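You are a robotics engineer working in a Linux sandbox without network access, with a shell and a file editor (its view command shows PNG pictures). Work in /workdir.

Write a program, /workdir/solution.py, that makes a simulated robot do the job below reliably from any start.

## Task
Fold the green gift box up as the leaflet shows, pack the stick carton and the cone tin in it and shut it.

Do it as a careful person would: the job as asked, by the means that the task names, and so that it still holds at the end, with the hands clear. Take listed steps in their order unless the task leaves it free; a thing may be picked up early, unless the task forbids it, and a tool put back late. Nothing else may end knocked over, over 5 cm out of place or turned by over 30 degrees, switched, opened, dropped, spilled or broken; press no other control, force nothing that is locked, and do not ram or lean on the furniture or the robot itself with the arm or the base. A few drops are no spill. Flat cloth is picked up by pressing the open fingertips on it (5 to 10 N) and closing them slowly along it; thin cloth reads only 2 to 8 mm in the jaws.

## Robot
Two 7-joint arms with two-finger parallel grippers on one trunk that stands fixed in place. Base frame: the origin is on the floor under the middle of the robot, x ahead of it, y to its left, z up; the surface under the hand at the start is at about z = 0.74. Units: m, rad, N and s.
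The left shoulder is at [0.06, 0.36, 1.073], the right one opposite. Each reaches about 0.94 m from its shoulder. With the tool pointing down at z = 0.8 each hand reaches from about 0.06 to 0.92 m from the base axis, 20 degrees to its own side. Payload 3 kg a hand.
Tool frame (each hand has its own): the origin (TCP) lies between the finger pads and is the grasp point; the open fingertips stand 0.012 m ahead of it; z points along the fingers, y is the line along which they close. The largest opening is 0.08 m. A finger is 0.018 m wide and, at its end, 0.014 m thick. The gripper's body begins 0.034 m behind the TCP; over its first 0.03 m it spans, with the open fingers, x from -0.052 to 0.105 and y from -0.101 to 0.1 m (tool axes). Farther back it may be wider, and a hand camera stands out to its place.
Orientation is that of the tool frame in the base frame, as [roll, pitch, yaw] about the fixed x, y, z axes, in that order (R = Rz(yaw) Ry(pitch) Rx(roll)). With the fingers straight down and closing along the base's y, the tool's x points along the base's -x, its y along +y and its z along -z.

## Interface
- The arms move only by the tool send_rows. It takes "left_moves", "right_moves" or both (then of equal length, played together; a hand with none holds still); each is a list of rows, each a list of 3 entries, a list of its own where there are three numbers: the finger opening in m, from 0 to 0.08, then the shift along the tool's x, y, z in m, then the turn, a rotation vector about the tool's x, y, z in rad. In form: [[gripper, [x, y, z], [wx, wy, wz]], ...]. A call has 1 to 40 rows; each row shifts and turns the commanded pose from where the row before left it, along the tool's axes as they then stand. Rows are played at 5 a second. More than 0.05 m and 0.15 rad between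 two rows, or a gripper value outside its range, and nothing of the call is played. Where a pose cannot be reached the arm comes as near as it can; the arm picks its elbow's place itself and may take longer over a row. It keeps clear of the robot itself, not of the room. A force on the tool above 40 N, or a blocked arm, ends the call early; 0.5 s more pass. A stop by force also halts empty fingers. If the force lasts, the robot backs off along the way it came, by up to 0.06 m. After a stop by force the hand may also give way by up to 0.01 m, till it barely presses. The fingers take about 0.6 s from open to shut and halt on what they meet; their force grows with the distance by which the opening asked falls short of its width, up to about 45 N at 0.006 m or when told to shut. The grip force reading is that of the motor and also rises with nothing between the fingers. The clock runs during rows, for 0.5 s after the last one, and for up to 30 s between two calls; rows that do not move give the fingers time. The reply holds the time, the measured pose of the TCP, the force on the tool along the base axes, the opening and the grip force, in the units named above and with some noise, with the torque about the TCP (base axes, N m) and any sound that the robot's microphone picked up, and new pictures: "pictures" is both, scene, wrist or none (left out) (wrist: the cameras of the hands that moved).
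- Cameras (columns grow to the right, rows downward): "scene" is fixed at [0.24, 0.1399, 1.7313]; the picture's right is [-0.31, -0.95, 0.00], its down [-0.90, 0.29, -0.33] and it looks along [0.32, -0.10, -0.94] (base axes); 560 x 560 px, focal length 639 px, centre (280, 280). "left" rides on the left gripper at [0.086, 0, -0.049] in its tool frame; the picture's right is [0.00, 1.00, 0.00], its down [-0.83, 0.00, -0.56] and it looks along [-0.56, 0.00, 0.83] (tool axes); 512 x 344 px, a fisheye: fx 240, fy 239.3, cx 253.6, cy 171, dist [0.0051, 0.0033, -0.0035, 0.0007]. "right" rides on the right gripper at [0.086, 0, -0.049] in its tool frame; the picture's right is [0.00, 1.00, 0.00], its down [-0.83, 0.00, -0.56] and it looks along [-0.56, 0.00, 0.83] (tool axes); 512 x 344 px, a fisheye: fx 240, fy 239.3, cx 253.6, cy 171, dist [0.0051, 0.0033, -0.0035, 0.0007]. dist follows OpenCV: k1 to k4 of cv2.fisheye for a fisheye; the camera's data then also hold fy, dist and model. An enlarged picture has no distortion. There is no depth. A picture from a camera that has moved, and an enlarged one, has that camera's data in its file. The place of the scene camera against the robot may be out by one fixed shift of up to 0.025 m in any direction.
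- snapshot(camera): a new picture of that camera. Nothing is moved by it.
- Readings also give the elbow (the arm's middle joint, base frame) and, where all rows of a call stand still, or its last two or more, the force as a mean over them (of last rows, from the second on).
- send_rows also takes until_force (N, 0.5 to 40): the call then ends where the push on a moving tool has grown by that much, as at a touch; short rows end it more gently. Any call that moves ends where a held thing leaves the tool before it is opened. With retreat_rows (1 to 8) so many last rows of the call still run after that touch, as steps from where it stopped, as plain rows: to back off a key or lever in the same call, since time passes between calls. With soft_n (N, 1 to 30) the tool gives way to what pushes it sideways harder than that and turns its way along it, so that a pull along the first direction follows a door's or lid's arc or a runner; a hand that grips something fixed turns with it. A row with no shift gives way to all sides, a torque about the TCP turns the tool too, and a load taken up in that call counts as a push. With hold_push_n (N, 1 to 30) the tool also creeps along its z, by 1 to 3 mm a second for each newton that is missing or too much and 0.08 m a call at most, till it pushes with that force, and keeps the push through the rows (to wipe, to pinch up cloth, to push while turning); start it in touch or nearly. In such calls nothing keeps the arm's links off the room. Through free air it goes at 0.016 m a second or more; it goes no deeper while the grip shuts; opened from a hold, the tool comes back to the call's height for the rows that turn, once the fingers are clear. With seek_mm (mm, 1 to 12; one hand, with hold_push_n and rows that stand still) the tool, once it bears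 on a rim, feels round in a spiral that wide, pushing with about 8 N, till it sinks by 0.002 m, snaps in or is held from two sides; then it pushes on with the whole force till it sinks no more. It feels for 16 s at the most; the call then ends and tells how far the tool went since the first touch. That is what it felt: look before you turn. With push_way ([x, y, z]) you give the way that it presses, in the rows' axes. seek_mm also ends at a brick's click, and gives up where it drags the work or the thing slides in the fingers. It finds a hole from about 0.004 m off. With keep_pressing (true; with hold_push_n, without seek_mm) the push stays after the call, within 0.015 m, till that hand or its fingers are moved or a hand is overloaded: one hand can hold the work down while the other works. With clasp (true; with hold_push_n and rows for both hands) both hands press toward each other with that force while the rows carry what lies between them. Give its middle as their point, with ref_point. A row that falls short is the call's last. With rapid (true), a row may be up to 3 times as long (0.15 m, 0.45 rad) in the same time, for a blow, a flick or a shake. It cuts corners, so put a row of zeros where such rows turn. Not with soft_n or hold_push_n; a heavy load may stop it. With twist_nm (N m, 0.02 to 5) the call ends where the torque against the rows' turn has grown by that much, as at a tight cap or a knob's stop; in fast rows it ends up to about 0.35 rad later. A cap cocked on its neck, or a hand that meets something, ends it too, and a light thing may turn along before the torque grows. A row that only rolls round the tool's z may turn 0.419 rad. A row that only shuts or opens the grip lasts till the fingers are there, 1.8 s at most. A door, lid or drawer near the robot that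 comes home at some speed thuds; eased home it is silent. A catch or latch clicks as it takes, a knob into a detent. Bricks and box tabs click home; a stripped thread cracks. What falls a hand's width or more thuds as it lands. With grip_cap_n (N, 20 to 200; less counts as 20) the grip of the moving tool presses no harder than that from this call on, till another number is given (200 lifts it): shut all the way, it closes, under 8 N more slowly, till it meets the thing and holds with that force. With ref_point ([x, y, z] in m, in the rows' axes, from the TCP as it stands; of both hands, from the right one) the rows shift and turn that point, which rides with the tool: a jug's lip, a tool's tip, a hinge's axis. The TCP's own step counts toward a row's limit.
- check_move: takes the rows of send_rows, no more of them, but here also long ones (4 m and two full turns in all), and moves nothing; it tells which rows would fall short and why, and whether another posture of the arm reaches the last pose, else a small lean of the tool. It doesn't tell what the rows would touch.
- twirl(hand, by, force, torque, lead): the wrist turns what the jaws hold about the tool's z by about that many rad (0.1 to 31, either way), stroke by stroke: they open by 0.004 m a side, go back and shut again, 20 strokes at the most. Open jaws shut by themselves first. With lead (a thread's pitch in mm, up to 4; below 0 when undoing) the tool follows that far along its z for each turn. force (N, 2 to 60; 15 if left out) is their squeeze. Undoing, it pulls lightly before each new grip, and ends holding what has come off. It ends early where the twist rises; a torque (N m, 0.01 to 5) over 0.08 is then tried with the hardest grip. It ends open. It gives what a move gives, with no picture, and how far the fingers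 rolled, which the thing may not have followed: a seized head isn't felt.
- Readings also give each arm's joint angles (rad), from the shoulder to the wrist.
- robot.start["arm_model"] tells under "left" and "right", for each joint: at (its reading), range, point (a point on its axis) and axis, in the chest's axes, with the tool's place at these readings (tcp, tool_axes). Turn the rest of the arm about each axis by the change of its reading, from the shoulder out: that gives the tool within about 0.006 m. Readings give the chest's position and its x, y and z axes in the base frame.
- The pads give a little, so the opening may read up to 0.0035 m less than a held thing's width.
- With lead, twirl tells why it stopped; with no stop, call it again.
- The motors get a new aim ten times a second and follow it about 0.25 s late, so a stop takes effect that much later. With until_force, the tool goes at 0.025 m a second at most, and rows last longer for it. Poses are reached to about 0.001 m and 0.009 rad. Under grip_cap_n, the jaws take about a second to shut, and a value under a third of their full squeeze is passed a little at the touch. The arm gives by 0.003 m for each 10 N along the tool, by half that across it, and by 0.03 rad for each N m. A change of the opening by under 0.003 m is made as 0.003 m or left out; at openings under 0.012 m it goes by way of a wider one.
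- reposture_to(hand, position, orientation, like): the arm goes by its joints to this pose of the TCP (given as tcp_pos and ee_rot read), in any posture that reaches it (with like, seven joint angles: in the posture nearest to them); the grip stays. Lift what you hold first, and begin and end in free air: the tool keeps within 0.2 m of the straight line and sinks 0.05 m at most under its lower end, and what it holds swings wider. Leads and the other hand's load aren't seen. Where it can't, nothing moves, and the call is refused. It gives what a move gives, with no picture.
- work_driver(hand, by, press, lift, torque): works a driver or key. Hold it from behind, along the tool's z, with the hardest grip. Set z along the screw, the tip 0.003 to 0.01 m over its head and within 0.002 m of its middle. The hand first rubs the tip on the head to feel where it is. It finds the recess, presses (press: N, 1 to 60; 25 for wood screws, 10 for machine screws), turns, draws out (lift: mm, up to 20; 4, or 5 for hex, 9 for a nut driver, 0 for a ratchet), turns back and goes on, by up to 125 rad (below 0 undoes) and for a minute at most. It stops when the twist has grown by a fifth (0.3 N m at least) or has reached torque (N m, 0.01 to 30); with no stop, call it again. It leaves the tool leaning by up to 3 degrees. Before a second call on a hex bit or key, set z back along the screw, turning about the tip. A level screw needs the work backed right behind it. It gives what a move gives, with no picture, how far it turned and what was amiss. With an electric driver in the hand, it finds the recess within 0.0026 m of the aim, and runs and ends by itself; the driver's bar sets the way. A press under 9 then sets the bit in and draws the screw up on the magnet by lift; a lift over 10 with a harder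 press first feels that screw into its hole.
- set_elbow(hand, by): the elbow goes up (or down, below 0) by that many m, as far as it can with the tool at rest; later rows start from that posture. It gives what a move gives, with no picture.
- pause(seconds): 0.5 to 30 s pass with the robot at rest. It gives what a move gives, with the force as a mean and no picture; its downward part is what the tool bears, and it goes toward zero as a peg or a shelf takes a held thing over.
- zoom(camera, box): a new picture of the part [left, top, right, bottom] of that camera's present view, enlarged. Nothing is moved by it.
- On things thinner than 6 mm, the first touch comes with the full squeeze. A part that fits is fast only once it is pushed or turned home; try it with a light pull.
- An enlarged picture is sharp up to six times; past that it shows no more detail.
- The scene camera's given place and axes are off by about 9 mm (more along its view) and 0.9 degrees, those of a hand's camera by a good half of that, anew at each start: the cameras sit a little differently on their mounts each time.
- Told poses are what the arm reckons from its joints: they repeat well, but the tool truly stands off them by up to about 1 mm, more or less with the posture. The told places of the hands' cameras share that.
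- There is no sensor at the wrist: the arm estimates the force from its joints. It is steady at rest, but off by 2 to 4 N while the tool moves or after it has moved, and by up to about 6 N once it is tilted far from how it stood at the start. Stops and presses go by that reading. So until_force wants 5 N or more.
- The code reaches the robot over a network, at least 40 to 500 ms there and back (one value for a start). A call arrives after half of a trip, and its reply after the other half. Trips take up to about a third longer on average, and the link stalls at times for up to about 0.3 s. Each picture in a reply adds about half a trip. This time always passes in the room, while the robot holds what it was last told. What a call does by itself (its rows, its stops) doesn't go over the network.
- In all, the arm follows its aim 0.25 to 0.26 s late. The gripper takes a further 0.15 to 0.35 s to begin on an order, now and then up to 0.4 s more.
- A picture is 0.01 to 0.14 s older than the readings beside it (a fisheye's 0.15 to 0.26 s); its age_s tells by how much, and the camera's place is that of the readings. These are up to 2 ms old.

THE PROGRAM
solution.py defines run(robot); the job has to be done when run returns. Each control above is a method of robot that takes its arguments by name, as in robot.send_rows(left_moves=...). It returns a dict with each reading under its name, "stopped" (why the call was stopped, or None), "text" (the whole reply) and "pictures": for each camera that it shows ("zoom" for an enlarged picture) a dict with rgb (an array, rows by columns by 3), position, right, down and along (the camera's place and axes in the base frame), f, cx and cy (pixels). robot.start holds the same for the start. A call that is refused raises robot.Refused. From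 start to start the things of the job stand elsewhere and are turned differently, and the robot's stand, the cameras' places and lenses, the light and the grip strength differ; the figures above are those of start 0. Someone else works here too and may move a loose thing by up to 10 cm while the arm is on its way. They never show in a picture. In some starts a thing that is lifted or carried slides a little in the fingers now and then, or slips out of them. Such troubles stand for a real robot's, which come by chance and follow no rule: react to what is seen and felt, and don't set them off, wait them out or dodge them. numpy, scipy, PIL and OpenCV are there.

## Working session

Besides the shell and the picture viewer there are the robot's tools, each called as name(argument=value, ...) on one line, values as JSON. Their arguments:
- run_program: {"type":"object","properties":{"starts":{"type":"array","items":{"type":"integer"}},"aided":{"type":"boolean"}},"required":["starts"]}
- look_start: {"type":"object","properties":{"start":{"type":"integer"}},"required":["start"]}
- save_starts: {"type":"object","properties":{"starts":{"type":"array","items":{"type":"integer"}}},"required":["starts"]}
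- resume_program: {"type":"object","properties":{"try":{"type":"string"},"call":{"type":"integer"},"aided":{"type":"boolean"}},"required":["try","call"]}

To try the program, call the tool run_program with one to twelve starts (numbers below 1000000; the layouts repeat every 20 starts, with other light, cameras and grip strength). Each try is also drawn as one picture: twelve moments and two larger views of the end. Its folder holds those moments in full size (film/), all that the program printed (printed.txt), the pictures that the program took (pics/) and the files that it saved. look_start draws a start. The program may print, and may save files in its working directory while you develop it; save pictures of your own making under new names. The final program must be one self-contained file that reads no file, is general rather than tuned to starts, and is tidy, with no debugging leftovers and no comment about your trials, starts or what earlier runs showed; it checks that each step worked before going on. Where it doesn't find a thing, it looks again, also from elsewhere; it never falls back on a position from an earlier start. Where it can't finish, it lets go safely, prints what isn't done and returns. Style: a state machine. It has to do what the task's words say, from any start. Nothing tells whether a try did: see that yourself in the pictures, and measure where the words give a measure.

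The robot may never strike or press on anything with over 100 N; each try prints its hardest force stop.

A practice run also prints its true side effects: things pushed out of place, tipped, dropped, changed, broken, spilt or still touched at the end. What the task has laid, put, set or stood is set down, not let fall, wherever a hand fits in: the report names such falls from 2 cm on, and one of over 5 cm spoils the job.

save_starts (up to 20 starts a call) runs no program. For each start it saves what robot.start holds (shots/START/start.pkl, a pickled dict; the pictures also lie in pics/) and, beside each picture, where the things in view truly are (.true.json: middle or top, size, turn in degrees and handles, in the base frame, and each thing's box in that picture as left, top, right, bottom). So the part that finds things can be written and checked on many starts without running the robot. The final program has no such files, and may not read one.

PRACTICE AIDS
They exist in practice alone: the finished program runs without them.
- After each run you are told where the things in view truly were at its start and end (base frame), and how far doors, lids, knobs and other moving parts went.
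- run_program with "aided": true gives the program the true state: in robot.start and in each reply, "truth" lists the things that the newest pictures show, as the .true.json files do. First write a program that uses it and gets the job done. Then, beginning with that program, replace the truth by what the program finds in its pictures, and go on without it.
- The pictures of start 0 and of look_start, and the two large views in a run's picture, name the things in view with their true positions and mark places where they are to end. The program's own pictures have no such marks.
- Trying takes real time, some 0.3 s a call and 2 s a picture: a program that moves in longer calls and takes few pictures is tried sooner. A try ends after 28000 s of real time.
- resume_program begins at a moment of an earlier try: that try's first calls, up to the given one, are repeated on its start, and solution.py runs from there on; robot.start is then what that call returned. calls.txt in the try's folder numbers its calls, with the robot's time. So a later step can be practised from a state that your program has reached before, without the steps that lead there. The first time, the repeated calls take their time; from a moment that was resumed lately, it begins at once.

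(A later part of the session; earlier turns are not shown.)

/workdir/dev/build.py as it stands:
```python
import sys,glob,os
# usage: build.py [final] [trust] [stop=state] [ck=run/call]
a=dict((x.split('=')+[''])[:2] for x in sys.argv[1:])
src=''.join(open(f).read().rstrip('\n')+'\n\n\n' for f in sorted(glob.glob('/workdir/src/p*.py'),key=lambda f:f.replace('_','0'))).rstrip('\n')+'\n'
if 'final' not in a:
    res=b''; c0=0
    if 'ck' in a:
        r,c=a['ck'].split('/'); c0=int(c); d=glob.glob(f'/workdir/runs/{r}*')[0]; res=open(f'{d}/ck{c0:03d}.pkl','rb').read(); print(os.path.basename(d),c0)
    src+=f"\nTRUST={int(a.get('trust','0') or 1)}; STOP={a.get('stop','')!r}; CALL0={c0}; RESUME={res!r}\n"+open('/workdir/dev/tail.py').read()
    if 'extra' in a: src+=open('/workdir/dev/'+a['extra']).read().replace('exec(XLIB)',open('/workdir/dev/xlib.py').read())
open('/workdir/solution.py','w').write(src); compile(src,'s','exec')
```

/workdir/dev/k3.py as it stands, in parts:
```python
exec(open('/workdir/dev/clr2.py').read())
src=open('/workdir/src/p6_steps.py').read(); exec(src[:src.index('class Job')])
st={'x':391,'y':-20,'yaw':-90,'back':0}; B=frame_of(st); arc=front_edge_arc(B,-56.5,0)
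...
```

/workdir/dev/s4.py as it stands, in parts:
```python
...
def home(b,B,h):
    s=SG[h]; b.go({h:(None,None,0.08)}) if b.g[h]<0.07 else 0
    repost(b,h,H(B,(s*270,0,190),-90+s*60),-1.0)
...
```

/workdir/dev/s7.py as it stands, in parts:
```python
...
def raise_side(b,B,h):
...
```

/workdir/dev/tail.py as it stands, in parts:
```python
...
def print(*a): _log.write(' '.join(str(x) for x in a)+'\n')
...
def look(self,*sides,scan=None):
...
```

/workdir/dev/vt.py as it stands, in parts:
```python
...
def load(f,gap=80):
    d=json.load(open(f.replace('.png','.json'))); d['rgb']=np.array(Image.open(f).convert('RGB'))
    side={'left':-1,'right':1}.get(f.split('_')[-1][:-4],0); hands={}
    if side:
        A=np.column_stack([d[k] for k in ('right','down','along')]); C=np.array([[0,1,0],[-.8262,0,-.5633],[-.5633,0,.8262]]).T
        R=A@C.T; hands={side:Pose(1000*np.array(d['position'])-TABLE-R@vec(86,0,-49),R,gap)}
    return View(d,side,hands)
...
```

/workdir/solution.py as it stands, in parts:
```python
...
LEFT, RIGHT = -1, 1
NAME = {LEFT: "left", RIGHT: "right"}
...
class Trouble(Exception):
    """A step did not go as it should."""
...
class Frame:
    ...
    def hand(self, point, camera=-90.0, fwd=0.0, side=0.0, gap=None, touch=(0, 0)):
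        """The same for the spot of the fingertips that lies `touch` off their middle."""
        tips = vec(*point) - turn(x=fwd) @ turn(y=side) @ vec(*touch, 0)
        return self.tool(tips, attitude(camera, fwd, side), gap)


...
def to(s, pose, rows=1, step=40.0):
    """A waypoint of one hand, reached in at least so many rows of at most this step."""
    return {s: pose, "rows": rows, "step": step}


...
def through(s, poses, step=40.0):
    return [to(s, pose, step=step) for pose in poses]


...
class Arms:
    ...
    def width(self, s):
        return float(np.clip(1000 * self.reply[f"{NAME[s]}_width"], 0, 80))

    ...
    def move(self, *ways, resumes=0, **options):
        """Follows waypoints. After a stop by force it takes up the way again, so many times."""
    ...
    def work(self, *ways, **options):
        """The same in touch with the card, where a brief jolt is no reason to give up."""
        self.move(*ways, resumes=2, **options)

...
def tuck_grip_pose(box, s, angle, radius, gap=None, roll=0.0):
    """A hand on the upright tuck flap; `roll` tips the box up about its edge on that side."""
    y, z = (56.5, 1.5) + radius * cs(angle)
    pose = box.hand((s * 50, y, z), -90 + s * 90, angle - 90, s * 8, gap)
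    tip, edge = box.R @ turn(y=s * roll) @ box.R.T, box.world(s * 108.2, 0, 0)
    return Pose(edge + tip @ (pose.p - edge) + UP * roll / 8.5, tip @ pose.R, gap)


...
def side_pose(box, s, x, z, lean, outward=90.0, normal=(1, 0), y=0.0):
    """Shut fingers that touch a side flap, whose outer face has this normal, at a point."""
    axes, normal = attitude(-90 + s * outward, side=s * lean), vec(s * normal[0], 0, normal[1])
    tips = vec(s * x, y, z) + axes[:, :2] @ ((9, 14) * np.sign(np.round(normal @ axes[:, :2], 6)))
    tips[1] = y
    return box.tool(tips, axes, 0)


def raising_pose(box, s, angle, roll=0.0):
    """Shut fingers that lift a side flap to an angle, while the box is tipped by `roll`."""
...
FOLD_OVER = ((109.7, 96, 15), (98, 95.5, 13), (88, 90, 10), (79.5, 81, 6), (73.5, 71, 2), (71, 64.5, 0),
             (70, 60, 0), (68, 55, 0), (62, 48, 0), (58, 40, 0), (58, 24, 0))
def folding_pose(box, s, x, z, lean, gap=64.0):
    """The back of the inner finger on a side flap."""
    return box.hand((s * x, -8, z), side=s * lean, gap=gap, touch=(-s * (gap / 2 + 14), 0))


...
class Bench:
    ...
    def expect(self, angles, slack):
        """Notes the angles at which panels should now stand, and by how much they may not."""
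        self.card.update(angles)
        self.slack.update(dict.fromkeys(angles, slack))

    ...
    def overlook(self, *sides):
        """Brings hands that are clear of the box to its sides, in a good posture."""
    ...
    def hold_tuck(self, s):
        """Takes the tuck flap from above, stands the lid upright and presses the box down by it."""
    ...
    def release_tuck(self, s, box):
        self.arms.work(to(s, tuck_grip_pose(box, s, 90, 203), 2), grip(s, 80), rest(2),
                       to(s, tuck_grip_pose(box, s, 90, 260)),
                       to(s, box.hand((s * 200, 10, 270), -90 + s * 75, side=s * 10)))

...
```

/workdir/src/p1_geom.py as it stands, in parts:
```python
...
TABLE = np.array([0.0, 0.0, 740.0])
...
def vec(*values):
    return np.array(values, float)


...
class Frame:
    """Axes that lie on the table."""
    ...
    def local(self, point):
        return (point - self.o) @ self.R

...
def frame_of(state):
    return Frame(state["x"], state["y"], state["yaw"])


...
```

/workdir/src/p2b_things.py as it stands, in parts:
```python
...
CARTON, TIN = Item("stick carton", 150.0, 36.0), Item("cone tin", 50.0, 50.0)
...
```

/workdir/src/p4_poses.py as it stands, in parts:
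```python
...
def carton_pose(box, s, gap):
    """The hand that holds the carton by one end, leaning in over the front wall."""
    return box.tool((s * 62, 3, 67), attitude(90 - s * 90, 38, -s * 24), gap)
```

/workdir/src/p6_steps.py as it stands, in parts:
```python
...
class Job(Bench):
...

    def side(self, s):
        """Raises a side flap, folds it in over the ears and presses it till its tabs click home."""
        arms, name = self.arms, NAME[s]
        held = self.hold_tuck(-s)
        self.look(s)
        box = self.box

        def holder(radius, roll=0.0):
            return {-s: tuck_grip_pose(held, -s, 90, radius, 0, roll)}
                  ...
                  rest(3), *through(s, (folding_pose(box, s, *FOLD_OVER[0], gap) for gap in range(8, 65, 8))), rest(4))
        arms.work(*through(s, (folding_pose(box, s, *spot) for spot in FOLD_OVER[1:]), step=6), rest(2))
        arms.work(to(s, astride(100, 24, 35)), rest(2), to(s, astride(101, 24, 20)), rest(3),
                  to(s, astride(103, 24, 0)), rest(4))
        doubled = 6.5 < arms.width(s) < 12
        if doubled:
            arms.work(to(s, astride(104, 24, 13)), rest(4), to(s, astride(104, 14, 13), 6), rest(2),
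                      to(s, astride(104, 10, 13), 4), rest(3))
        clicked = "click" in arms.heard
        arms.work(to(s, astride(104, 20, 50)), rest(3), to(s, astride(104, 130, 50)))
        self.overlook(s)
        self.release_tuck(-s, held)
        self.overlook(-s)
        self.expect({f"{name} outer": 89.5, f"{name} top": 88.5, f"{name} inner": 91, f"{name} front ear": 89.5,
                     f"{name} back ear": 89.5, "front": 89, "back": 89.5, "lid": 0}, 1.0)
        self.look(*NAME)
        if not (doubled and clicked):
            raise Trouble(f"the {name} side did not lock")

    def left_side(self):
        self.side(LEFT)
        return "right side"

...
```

```bash
cd /workdir; cat > /tmp/e.py <<'EOF'
src=open('src/p6_steps.py').read()
a=src.index('    def side(self, s):'); b=src.index('    def left_side(self)')
new='''    def raise_side(self, s, held):
        """Tips the box by its lid to get the fingers under a side flap, and stands that flap upright."""
        arms, box = self.arms, self.box

        def holder(radius, roll=0.0):
            return {-s: tuck_grip_pose(held, -s, 90, radius, 0, roll)}

        arms.move(to(s, side_pose(box, s, 260, 100, 20)))
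        arms.work(to(s, side_pose(box, s, 250, 30, 30)) | holder(203, 8.5), to(s, side_pose(box, s, 230, 18, 30), 2),
                  to(s, raising_pose(box, s, 0, 8.5), 3), rest(3),
                  *(to(s, raising_pose(box, s, 24 * t, 8.5 * (1 - t))) | holder(203, 8.5 * (1 - t))
                    for t in np.linspace(0.1, 1, 10)), holder(199.5) | rest(2), rest(),
                  *through(s, (raising_pose(box, s, a) for a in (27, 30, 34, 39, 44, 50, 56, 61, 66, 71, 76, 81, 86, 89))),
                  rest(3), *through(s, (folding_pose(box, s, *FOLD_OVER[0], gap) for gap in range(8, 65, 8))), rest(4))

    def lock_side(self, s):
        """Folds an upright side flap in over the ears and presses it with the palm; tells whether it clicked."""
        arms, box = self.arms, self.box

        def astride(x, z, gap, rows=1):
            return to(s, box.hand((s * x, -8, z), gap=gap), rows)

        arms.work(*through(s, (folding_pose(box, s, *spot) for spot in FOLD_OVER[1:]), step=6), rest(2))
        arms.work(astride(100, 24, 35), rest(2), astride(101, 24, 20), rest(3), astride(103, 24, 0), rest(4))
        clicked = False
        if 6.5 < arms.width(s) < 12:
            arms.work(astride(104, 24, 13), rest(3), astride(104, 14, 13, 5), rest(2))
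            for depth in (15, 14, 13):
                clicked = "click" in arms.heard
                if clicked:
                    break
                arms.work(astride(104, depth, 0), rest(3), astride(104, depth, 13), rest(3), astride(104, 12, 13, 2), rest(2))
            clicked = "click" in arms.heard
            arms.work(astride(104, 10, 13, 3), rest(2))
            clicked |= "click" in arms.heard
        arms.work(astride(104, 20, 50), rest(3), astride(104, 130, 50))
        return clicked

    def side(self, s):
        """Raises a side flap, folds it in over the ears and presses it till its tabs click home."""
        held = self.hold_tuck(-s)
        self.look(s)
        self.raise_side(s, held)
        self.finish_side(s, held, self.lock_side(s))

    def finish_side(self, s, held, locked):
        name = NAME[s]
        self.overlook(s)
        self.release_tuck(-s, held)
        self.overlook(-s)
        self.expect({f"{name} outer": 89.5, f"{name} top": 88.5, f"{name} inner": 91, f"{name} front ear": 89.5,
                     f"{name} back ear": 89.5, "front": 89, "back": 89.5, "lid": 0}, 1.0)
        self.look(*NAME)
        if not locked:
            raise Trouble(f"the {name} side did not lock")

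'''
new=new.replace('''                clicked = "click" in arms.heard
                if clicked:
                    break
''','''                if "click" in arms.heard:
                    break
''')
open('src/p6_steps.py','w').write(src[:a]+new+src[b:])
EOF
python3 /tmp/e.py; grep -n "^def run" -A12 dev/tail.py | head -5
cat > dev/y4.py <<'EOF'
_run=run
def run(robot):
    global Job
    J=Job
    class Job(J):
        def __init__(self,r):
            J.__init__(self,r); self.state='rest'
        def rest(self):
            self.card.update(x=477.4,y=59.7,yaw=-90.3); held=self.box; self.card.update(x=477.3,y=61.0,yaw=-90.8); s=LEFT
            self.arms.aim={s:folding_pose(self.box,s,*FOLD_OVER[0]),-s:tuck_grip_pose(held,-s,90,199.5,0)}
            self.finish_side(s,held,self.lock_side(s)); return 'right side'
    _run(robot)
EOF
python3 dev/build.py trust ck=087_start4/126 extra=y4.py; sed -i 's/CALL0=126/CALL0=171/' solution.py; sed -n '168,175p' runs/089_start4/calls.txt
```

```text
73:def run(robot):
74-    job=Job(robot); state=job.state
75-    try:
76-        for _ in range(30):
77-            checkpoint(job,state)
087_start4 126
168 307.5 s snapshot
169 307.6 s snapshot
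170 307.7 s snapshot
171 311.2 s send_rows
172 311.3 s snapshot
173 311.4 s snapshot
174 311.5 s snapshot
175 316.0 s send_rows
```

resume_program(try="089_start4", call=171, aided=true)

```text
start 4: the program ran to its end; ended at 551 s after 103 calls; force stops 0; side effects: stick carton was let fall 2 cm into its place; picture: runs/092_start4/film.png
truly, at the start (base frame, m): green gift box middle [0.448, -0.044, 0.741], turned -95.0 degrees; stick carton middle [0.468, 0.299, 0.749], turned -74.0 degrees; green gift box inside top [0.452, -0.044, 0.743], turned -95.0 degrees; cone tin middle [0.533, -0.411, 0.749], turned -62.0 degrees; green gift box left back ear middle [0.545, 0.078, 0.741], turned to 0.0 degrees (shut 90.0, open 0.0); green gift box left lid wing middle [0.631, 0.061, 0.741], turned to 0.0 degrees (shut 90.0, open 0.0); green gift box left wall top middle [0.463, 0.128, 0.741], turned to 0.0 degrees (shut 90.0, open 0.0); green gift box left inner wall middle [0.465, 0.161, 0.741], turned to 0.0 degrees (shut 90.0, open 0.0); green gift box left outer wall middle [0.46, 0.094, 0.741], turned to 0.0 degrees (shut 90.0, open 0.0); green gift box right back ear middle [0.523, -0.181, 0.742], turned to -0.0 degrees (shut 90.0, open 0.0); green gift box back wall middle [0.535, -0.051, 0.741], turned to 0.0 degrees (shut 90.0, open 0.0); green gift box lid middle [0.62, -0.058, 0.742], turned to -0.0 degrees (shut 90.0, open 0.0); green gift box right inner wall middle [0.431, -0.249, 0.741], turned to 0.0 degrees (shut 90.0, open 0.0); green gift box right wall top middle [0.434, -0.216, 0.741], turned to 0.0 degrees (shut 90.0, open 0.0); green gift box right outer wall middle [0.437, -0.183, 0.741], turned to -0.0 degrees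 (shut 90.0, open 0.0); green gift box right lid wing middle [0.611, -0.177, 0.742], turned to 0.0 degrees (shut 90.0, open 0.0)
truly, at the end (base frame, m): green gift box middle [0.465, 0.062, 0.741], turned -90.0 degrees; green gift box left wall top middle [0.466, 0.168, 0.803], turned to 87.2 degrees (shut 90.0, open 0.0); green gift box right wall top middle [0.465, -0.043, 0.803], turned to 88.7 degrees (shut 90.0, open 0.0); green gift box left lid wing middle [0.464, 0.157, 0.791], turned to 97.5 degrees (shut 90.0, open 0.0); green gift box right lid wing middle [0.463, -0.033, 0.791], turned to 94.3 degrees (shut 90.0, open 0.0); green gift box left outer wall middle [0.466, 0.171, 0.772], turned to 89.5 degrees (shut 90.0, open 0.0); green gift box right outer wall middle [0.465, -0.046, 0.772], turned to 89.5 degrees (shut 90.0, open 0.0); green gift box lid middle [0.468, 0.062, 0.813], turned to 79.5 degrees (shut 90.0, open 0.0); green gift box tuck flap middle [0.413, 0.063, 0.795], turned to 97.7 degrees (shut 90.0, open 0.0); green gift box front wall middle [0.408, 0.063, 0.772], turned to 89.1 degrees (shut 90.0, open 0.0); green gift box back wall middle [0.522, 0.062, 0.772], turned to 90.0 degrees (shut 90.0, open 0.0); leaflet middle [0.83, -0.076, 0.873], turned -89.0 degrees; folded orange t-shirt middle [0.469, 0.722, 0.791], turned -90.0 degrees; folded orange t-shirt middle [0.476, 0.722, 0.771], turned -89.0 degrees
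truly, parts that move: green gift box left back ear turns from 90 (shut) to 0 (open) degrees: 0 at the start, 0 to 89.8 on the way, 89.5 at the end; green gift box left lid wing turns from 90 (shut) to 0 (open) degrees: 0 at the start, 0 to 163.3 on the way, 97.5 at the end; green gift box left wall top turns from 90 (shut) to 0 (open) degrees: 0 at the start, -0.5 to 98.8 on the way, 87.2 at the end; green gift box left inner wall turns from 90 (shut) to 0 (open) degrees: 0 at the start, 0 to 109.5 on the way, 92.1 at the end; green gift box left outer wall turns from 90 (shut) to 0 (open) degrees: 0 at the start, 0 to 90.3 on the way, 89.5 at the end; green gift box right back ear turns from 90 (shut) to 0 (open) degrees: -0 at the start, -0 to 90 on the way, 89.5 at the end; green gift box back wall turns from 90 (shut) to 0 (open) degrees: 0 at the start, 0 to 91.3 on the way, 90 at the end; green gift box lid turns from 90 (shut) to 0 (open) degrees: -0 at the start, -0.7 to 80.6 on the way, 79.5 at the end
```

```bash
cd /workdir; cat runs/092_start4/log.txt | cut -c1-300
```

```text
== rest #171 311s
  NOTE #175 325s send_rows heard: click, click
  look #183 337s ag 0.96 at [473.1  60.  -90.3] cpu 0.2 err [ 0.6 -0.9] -0.3 rfe=82/67
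== right side #183 337s
  look #187 344s ag 0.97 at [472.1  61.1 -90.4] cpu 0.2 err [-0.1 -0.3] -0.2 
  NOTE #193 371s send_rows heard: click, click
  look #201 383s ag 0.96 at [471.4  60.9 -90.5] cpu 0.4 err [ 0.4 -0.3] -0.2 
== pack tin #201 383s
  look #212 403s ag 0.95 at [471.3  60.7 -90.5] cpu 0.3 err [ 0.6 -0.4] -0.2 
== pack carton #212 403s
  look #223 423s ag 0.94 at [472.6  60.6 -90.2] cpu 0.3 err [ 0.7 -0.1] -0.5 
== right wing #223 423s
  look #227 430s ag 0.96 at [471.9  62.7 -90.6] cpu 0.1 err [-1.   0.2] -0.3 
  look #236 452s ag 0.94 at [472.2  60.4 -90.2] cpu 1.9 err [1.  0.2] -0.2 rw=95/100
== left wing #236 452s
  look #240 461s ag 0.97 at [471.9  58.  -90.1] cpu 0.2 err [3.1 0.2] -0.2 rw=94/98
  look #249 484s ag 0.95 at [471.1  60.6 -90.2] cpu 1.0 err [0.4 0.1] -0.2 lw=96/91
== tuck #249 484s
  look #262 522s ag 0.90 at [470.5  60.7 -90.6] cpu 0.9 err [ 0.9 -0.5] -0.6 tuck=nan/45 lw=96/92
== shut #262 522s
  NOTE #264 533s send_rows stopped in row 29 (right hand): the held thing left the tool; the commanded pose is now the measured one
  look #271 549s ag 0.96 at [465.2  61.1 -90.5] cpu 1.1 err [ 1.2 -0.1] -0.2 lid=80/80 lw=98/92
Traceback (most recent call last):
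  File "solution.py", line 1695, in run
    state=getattr(job,state.replace(' ','_'))()
  File "solution.py", line 1607, in shut
    self.require("lid", 86)
    ~~~~~~~~~~~~^^^^^^^^^^^
  File "solution.py", line 948, in require
    raise Trouble(f"the {name} stands at {self.card[name]:.0f} degrees")
<run_path>.Trouble: the lid stands at 80 degrees

{'left top': 87.2, 'right top': 88.7, 'left wing': 97.5, 'right wing': 94.3, 'left outer': 89.5, 'right outer': 89.5, 'lid': 79.5, 'tuck': 97.7, 'front': 89.1, 'back': 90.0, 'x': np.float64(465.4), 'y': np.float64(62.4), 'yaw': np.float64(-90.3)}
```

```bash
cd /workdir; tail -8 runs/092_start4/moves.txt | cut -c1-250 | sed 's/ l \[.*\] r \[/ r [/'; ls runs/092_start4/film; cat dev/lk.py | head -30; python3 dev/lk.py 092/223 092/262 092/271
```

```text
#257 514s tuck:1577 r [474. -73. 224.] e[-0.5 -0.   0.3] F[ 2.  1. -3.] w39.4 j[ 0.2 -0.1  0.3  2.6  2.2  0.7 -0.4]
#258 517s tuck:1579 r [474. -73. 224.] e[ 0.1  0.1 -0.3] F[ 2. -1. -3.] w39.4 j[ 0.2 -0.1  0.3  2.6  2.2  0.7 -0.4]
#259 521s overlook:959 r [ 460. -192.  222.] e[0.4 0.1 0.5] F[ 1.  2. -1.] w79.6 j[ 0.1 -0.2  0.3  2.6  0.4  0.7 -1.1]
#263 526s shut:1593 r [541.  60. 225.] e[0.6 0.7 0.2] F[ 1. -1. -1.] w59.5 j[ 0.5  0.4  0.3  1.8 -0.1  0.9 -0.8]
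#265 538s shut:1596 r [436.  61.  95.] e[ 0.2 -0.   0.3] F[-1.  1.  2.] w36.2 j[ 1.2  0.4 -0.3  2.2 -1.3  0.4  0.6]
#266 542s shut:1599 r [420.  61.  74.] e[ 1.2  0.5 12.3] F[-5. -8. 28.] w59.7 j[ 0.6  0.4  0.3  2.2 -0.3  0.5 -0.5]
#268 547s shut:1602 r [425.  61. 222.] e[-0.5  0.1 -0.7] F[ 1.  1. -3.] w60.4 j[ 0.5  0.2  0.4  2.2 -0.1  0.8 -0.6]
#269 549s overlook:959 r [ 458. -192.  222.] e[-0.7  0.4 -0.6] F[ 0.  1. -3.] w80.0 j[ 0.3 -0.2  0.1  2.6  0.4  0.7 -1.1]
00_288s.png
01_307s.png
02_325s.png
03_361s.png
04_382s.png
05_403s.png
06_426s.png
07_451s.png
08_477s.png
09_533s.png
10_551s.png
11_551s.png
exec(open('/workdir/dev/vt.py').read())
import pickle
def getlook(spec):
    run,n=spec.split('/'); f=glob.glob(f'/workdir/runs/{run}_*/look{int(n):03d}.pkl')[0]; d=pickle.load(open(f,'rb'))
    d['views']=[View(p,s,{k:Pose(*h) for k,h in hs.items()}) for p,s,hs in d['pics']]
    d['true']={**d['prior'],**d['truth']}
    return d
if __name__=='__main__':
    ims=[]
    for spec in sys.argv[1:]:
        d=getlook(spec); 
        for v in d['views']:
            ims.append(overlay(v,d['true'],2 if len(sys.argv)<4 else 1.5)); print(spec,v.side,'%.2f'%agreement([v],d['true']),support([v],d['true']))
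    sheet(ims)
092/223 -1 0.89 (np.int64(153), np.int64(171))
092/223 1 0.87 (np.int64(166), np.int64(190))
092/262 -1 0.81 (np.int64(112), np.int64(138))
092/262 1 0.75 (np.int64(116), np.int64(154))
092/271 -1 0.97 (np.int64(124), np.int64(128))
092/271 1 0.93 (np.int64(128), np.int64(138))
```

View /workdir/tmp/sheet.png

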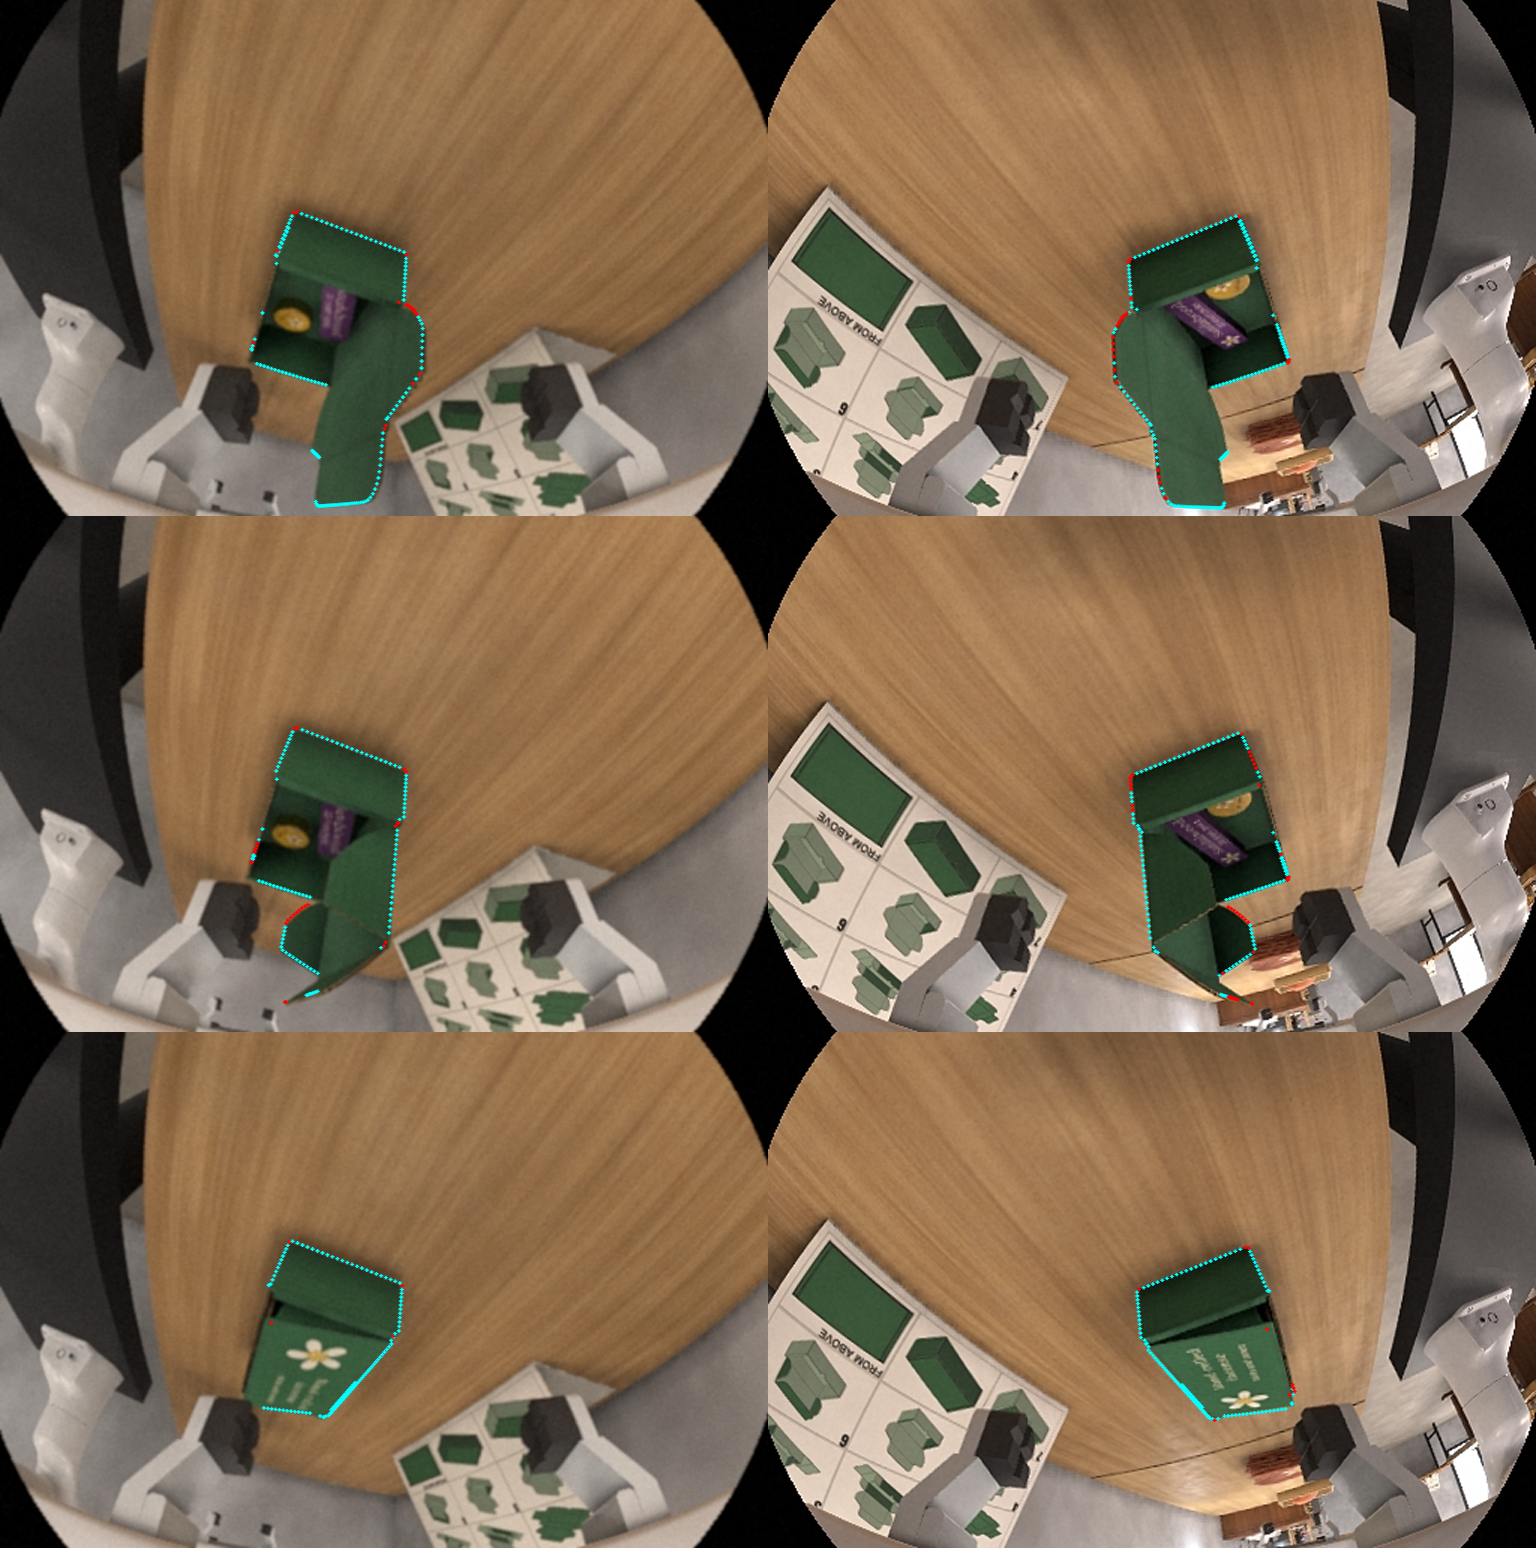

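```bash
cd /workdir; python3 - <<'EOF'
exec(open('dev/clr2.py').read())
import pickle
print(CARTON,TIN)
for n in (212,223,262):
    d=pickle.load(open(f'runs/092_start4/look{n}.pkl','rb')); B=frame_of(d['truth'])
    for k in ('stick carton','cone tin'):
        t=d['T'].get(k)
        if t: print(n,k,B.local(1000*vec(*t['centre'])-TABLE),t.get('yaw',0)-B.yaw,t.get('tilt'),t.get('size'))
P=carton_pose(Frame(),-1,0); print(P.R.round(2),P.p)
for o in (-78,0,78): 
    for sx in (-1,1): print(o,sx,P.p+P.R@vec(-60+o,sx*18,3+9))
EOF
sed -n 40,80p dev/clr2.py; cat src/p2b_things.py | sed -n 1,75p
```

```text
Item(name='stick carton', length=150.0, width=36.0) Item(name='cone tin', length=50.0, width=50.0)
212 stick carton [-342.2  -95.2    9. ] 0.2640339812591037 0 [0.15, 0.036, 0.018]
212 cone tin [ 41.4 -20.5  12. ] -16.735966018740896 0 [0.05, 0.05, 0.018]
223 stick carton [-18.6  19.4  12. ] 13.735966018740896 0 [0.15, 0.036, 0.018]
223 cone tin [ 41.2 -20.9  12. ] -17.264033981259104 0 [0.05, 0.05, 0.018]
262 stick carton [-18.3  20.   12. ] 14.0 0 [0.15, 0.036, 0.018]
262 cone tin [ 41.7 -21.   12. ] -17.0 0 [0.05, 0.05, 0.018]
[[-0.9  0.  -0.4]
 [-0.2  0.8  0.6]
 [ 0.3  0.6 -0.7]] [-57.1  -3.7  75.6]
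-78 -1 [64.1 23.4 11.7]
-78 1 [64.1 51.7 33.9]
0 -1 [-7.2  3.8 36.7]
0 1 [-7.2 32.2 58.9]
78 -1 [-78.4 -15.7  61.7]
78 1 [-78.4  12.7  83.9]
    C=C or cloud(st); out=[]
    for s,P in hands.items():
        for k,pts in C.items():
            if np.linalg.norm(pts-P.p,axis=1).min()>260: continue
            for part,d in sdf(P,s,pts).items():
                if d-1.5<lim and not any((k==a or a=='*') and part.startswith(c) for a,c in skip): out.append((d-1.5,f'{NAME[s][0]}.{part}/{k}'))
        for part,pts in handpts(P,s).items():
            if pts[:,2].min()<lim and part[:3]!='tip': out.append((pts[:,2].min(),f'{NAME[s][0]}.{part}/table'))
    if len(hands)==2:
        for k,pts in handpts(hands[LEFT],LEFT).items():
            for part,d in sdf(hands[RIGHT],RIGHT,pts).items():
                if d<lim+(25 if k in('wrist','j6') and part in('wrist','j6') else 0): out.append((d,f'l.{k}/r.{part}'))
    return sorted(out)
def pc(tag,*a,n=6,**k): print(tag,'; '.join(f'{s}={d:.0f}' for d,s in clear(*a,**k)[:n]))
CELL = 3
GRID = np.dstack([*np.mgrid[99:1100:CELL, -801:800:CELL], np.zeros((334, 534))]).astype(float)

Item = namedtuple("Item", "name length width")
CARTON, TIN = Item("stick carton", 150.0, 36.0), Item("cone tin", 50.0, 50.0)
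ITEM_HEIGHT = 18.0
Sighting = namedtuple("Sighting", "frame whole distance")
Desk = namedtuple("Desk", "edge end foot middle bare")


def top_view(view, state, height):
    """A picture laid out on the table's grid, and the cells that it shows."""
    points = GRID + (0, 0, height)
    pixels = view.project(state, points)
    image = cv2.remap(cv2.GaussianBlur(view.rgb, (0, 0), 0.7), pixels.astype(np.float32), None, cv2.INTER_LINEAR)
    shown = view.inside(pixels) & (np.linalg.norm(points - view.origin, axis=2) < 3.2 * view.origin[2])
    hidden = view.hidden(state, points[::2, ::2].reshape(-1, 3)).reshape(points[::2, ::2].shape[:2])
    return image + 1, shown & ~np.kron(hidden, np.ones((2, 2), bool)) & (image.max(axis=2) > 14)


def grown(mask, radius):
    """A mask of the grid made wider by a radius, or narrower by a negative one."""
    if radius < 0:
        return ~grown(~mask, -radius)
    return cv2.distanceTransform((~mask).astype(np.uint8), cv2.DIST_L2, 5) <= radius / CELL


def footprint(frame, low, high):
    """The cells under a rectangle given in a frame's axes."""
    local = frame.local(GRID)[..., :2]
    return ((local >= low) & (local <= high)).all(axis=2)


def under_card(frame):
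    """The cells under the flat card."""
    return panel_at(frame.local(GRID).reshape(-1, 3)[:, :2]).reshape(GRID.shape[:2]) >= 0


def under_item(item, frame):
    half = vec(item.length, item.width) / 2
    return footprint(frame, -half, half)


def colour_shares(image, shown):
    """How much warmer and yellower each cell is than the wood in the view."""
    r, g, b = cv2.split(image)
    warm, yellow = (r - b) / (r + b), (g - b) / (g + b)
    wood = shown & (r > 1.05 * g) & (g > b)
    if wood.sum() < 200:
        return warm - 0.35, yellow - 0.22
    wood &= warm >= np.percentile(warm[wood], 50)
    return warm - np.median(warm[wood]), yellow - np.median(yellow[wood])


def silhouette(item, frame, eye):
    """An item's corners in its own axes, as an eye sees them on the plane of its middle."""
    if item is TIN:
        outline = cs(np.arange(0, 360, 15)).T * item.width / 2
    else:
        outline = vec((1, 1), (1, -1), (-1, -1), (-1, 1)) * (item.length, item.width) / 2
    eye = frame.local(eye)
    return np.vstack([eye[:2] + (outline - eye[:2]) * (eye[2] - ITEM_HEIGHT / 2) / (eye[2] - z)
                      for z in (0, ITEM_HEIGHT)])


def sight_item(view, state, item, region, floor=0.0):
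    """Where a view shows an item within a region of the grid, or None."""
    image, shown = top_view(view, state, floor + ITEM_HEIGHT / 2)
    r, g, b = cv2.split(image)
    if item is CARTON:
        seeds = (b > 1.25 * g) & (r > 1.1 * g) & (b > 0.85 * r)
        body = ((b - g) / (r + g + b) > -0.03) & (r > 0.95 * g) & grown(seeds & shown, 20)
    else:
        yellow = colour_shares(image, shown)[1]
        seeds, body = (yellow > 0.2) & (r > g), (yellow > 0.12) & (r > g)
```

```bash
cd /workdir; sed -n 75,132p src/p2b_things.py; sed -n '/^def follow_card/,$p' src/p2_vision.py; sed -n '/^def fit_card/,/^def search_card/p' src/p2_vision.py
```

```text
        seeds, body = (yellow > 0.2) & (r > g), (yellow > 0.12) & (r > g)
    body = cv2.morphologyEx((body & shown & region).astype(np.uint8), cv2.MORPH_CLOSE, np.ones((3, 3)))
    count, labels = cv2.connectedComponents(body)
    votes = np.bincount(labels[seeds & shown], minlength=count + 1)[1:]
    if votes.max() * CELL ** 2 < 350:
        return None
    blob = labels == 1 + np.argmax(votes)
    centre, size, yaw = cv2.minAreaRect(GRID[blob][:, :2].astype(np.float32))
    frame = Frame(*centre, wrap(yaw + 90 * (size[1] > size[0]), 180))
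    seen, expected = frame.local(GRID[blob])[:, :2], silhouette(item, frame, view.camera(state)[0] - (0, 0, floor))
    excess = np.ptp(seen, axis=0) + CELL - np.ptp(expected, axis=0)
    if excess.max() > 30:
        return None
    shift = (seen.max(axis=0) + seen.min(axis=0) - expected.max(axis=0) - expected.min(axis=0)) / 2
    whole = abs(excess).max() < 11 and not (grown(blob, 5) & ~shown).any()
    return Sighting(Frame(*frame.world(*shift, 0)[:2], frame.yaw), whole, np.linalg.norm(frame.o - view.origin))


def best_sighting(views, state, item, region, floor=0.0):
    sightings = [s for s in (sight_item(v, state, item, region, floor) for v in views) if s]
    return min(sightings, key=lambda s: (not s.whole, s.distance), default=None)


def map_desk(views, state):
    """The table's front edge and right end, the leaflet's foot and middle, and the bare wood."""
    seen, wood, pale = np.zeros((3, *GRID.shape[:2]))
    for view in views:
        image, shown = top_view(view, state, 0)
        warm = colour_shares(image, shown)[0]
        r, g, b = cv2.split(image)
        plain = shown & ((g - np.maximum(r, b)) / (g + 12) < GREEN / 2)
        seen += shown
        wood += plain & (warm > -0.14)
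        pale += plain & (warm < -0.18)
    card = grown(under_card(frame_of(state)), 12)
    bare, other = (wood > 0.5 * seen) & ~card, (pale > 0.5 * seen) & ~card
    xs, ys = GRID[:, 0, 0], GRID[0, :, 1]

    def step_up(mask, span, columns, depth):
        """The x within a span at which a mask sets in most clearly, and how clearly."""
        rows = mask[:, columns].sum(axis=1)
        rise = [rows[i:i + depth].mean() - rows[i - depth:i].mean() if span[0] < x < span[1] else 0
                for i, x in enumerate(xs)]
        return xs[np.argmax(rise)], max(rise) * CELL

    edge, width = step_up(1.0 * bare - other, (140, 480), abs(ys) < 450, 6)
    if width < 250:
        raise Trouble("the table's edge was not seen")
    foot, width = step_up(1.0 * other - bare, (edge + 350, min(edge + 580, 1050)), abs(ys) < 380, 4)
    strip = other[(xs > foot) & (xs < foot + 15)].any(axis=0) & (abs(ys) < 420)
    if width < 200 or not strip.any():
        raise Trouble("the leaflet was not seen")
    middle, depth = np.mean(np.percentile(ys[strip], (2, 98))), (xs > edge + 20) & (xs < foot)
    beyond = (other[depth].sum(axis=0) > np.maximum(2 * bare[depth].sum(axis=0), 15)) & (ys < middle - 450)
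    bare = grown(grown(bare | card, 9), -9)
    return Desk(edge, ys[beyond].max() if beyond.any() else middle - 600, foot, middle, bare)


def follow_card(views, state, slack, scan):
    """The card's state in new views, also where the card has been pushed meanwhile."""
    wobble = camera_doubt([view.side for view in views], 0.7, 0.7)
    doubt = {"x": 8, "y": 8, "yaw": 3, **slack, **wobble}
    for pushed in (False, True):
        trial = search_card(views, state, 140, 45) if pushed else state
        if scan:
            trial = fit_card(views, trial, doubt, (10, 6, 4))
            for name, (low, high) in scan.items():
                trial[name] = scan_fold(views, trial, name, low, high)
        trial = fit_card(views, trial, doubt)
        if agreement(views, trial) > 0.6:
            return {**trial, **{key: state[key] for key in wobble}}
    raise Trouble("the box was not seen clearly")


def fit_card(views, state, doubt, reaches=(12, 8, 5, 3, 3)):
    prior = state
    for reach in reaches:
        state = adjust(views, [match_edges(view, state, reach) for view in views], state, prior, doubt, 0.6 * reach)
    return state


def camera_doubt(sides, mount, arm=0.0):
    """How far cameras may be off: by shifts and turns on their mounts, and by shifts of their arms."""
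    spreads = [mount] * 3 + [0.12 * mount] * 3 + [arm, arm, arm / 3]
    return {(s, i): spread for s in sides for i, spread in enumerate(spreads) if spread}


def calibrate(views, state):
    """Finds the flat card and the errors of the cameras' mounts from views taken all round it."""
    matches = []
    for view in views:
        own = fit_card([view], state, camera_doubt([view.side], 15), (16, 12, 9, 6, 4, 3))
        matches.append(match_edges(view, own, 3))
    doubt, prior = {"x": 50, "y": 50, "yaw": 20, **camera_doubt(NAME, 5, 1)}, {k: state[k] for k in ("x", "y", "yaw")}
    for tolerance in (100, 10, 4):
        state = adjust(views, matches, state, prior, doubt, tolerance)
    return state


def support(views, state, names=None):
    """How many edge points of these panels are seen where the state has them, and of how many."""
    numbers = [i for i, name in enumerate(PANELS) if names is None or name in names]
    arranged, hits, count = arrange(state), 0, 0
    for view in views:
        matches = match_edges(view, state, 3)
        mine = np.isin(matches.panels, numbers)
        hits += np.sum(mine & matches.found & (abs(misfit(view, state, arranged, matches)) < 2.2))
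        count += np.sum(mine)
    return hits, count


def agreement(views, state, names=None):
    hits, count = support(views, state, names)
    return hits / max(count, 12)


def search_card(views, state, span, yaw_span):
```

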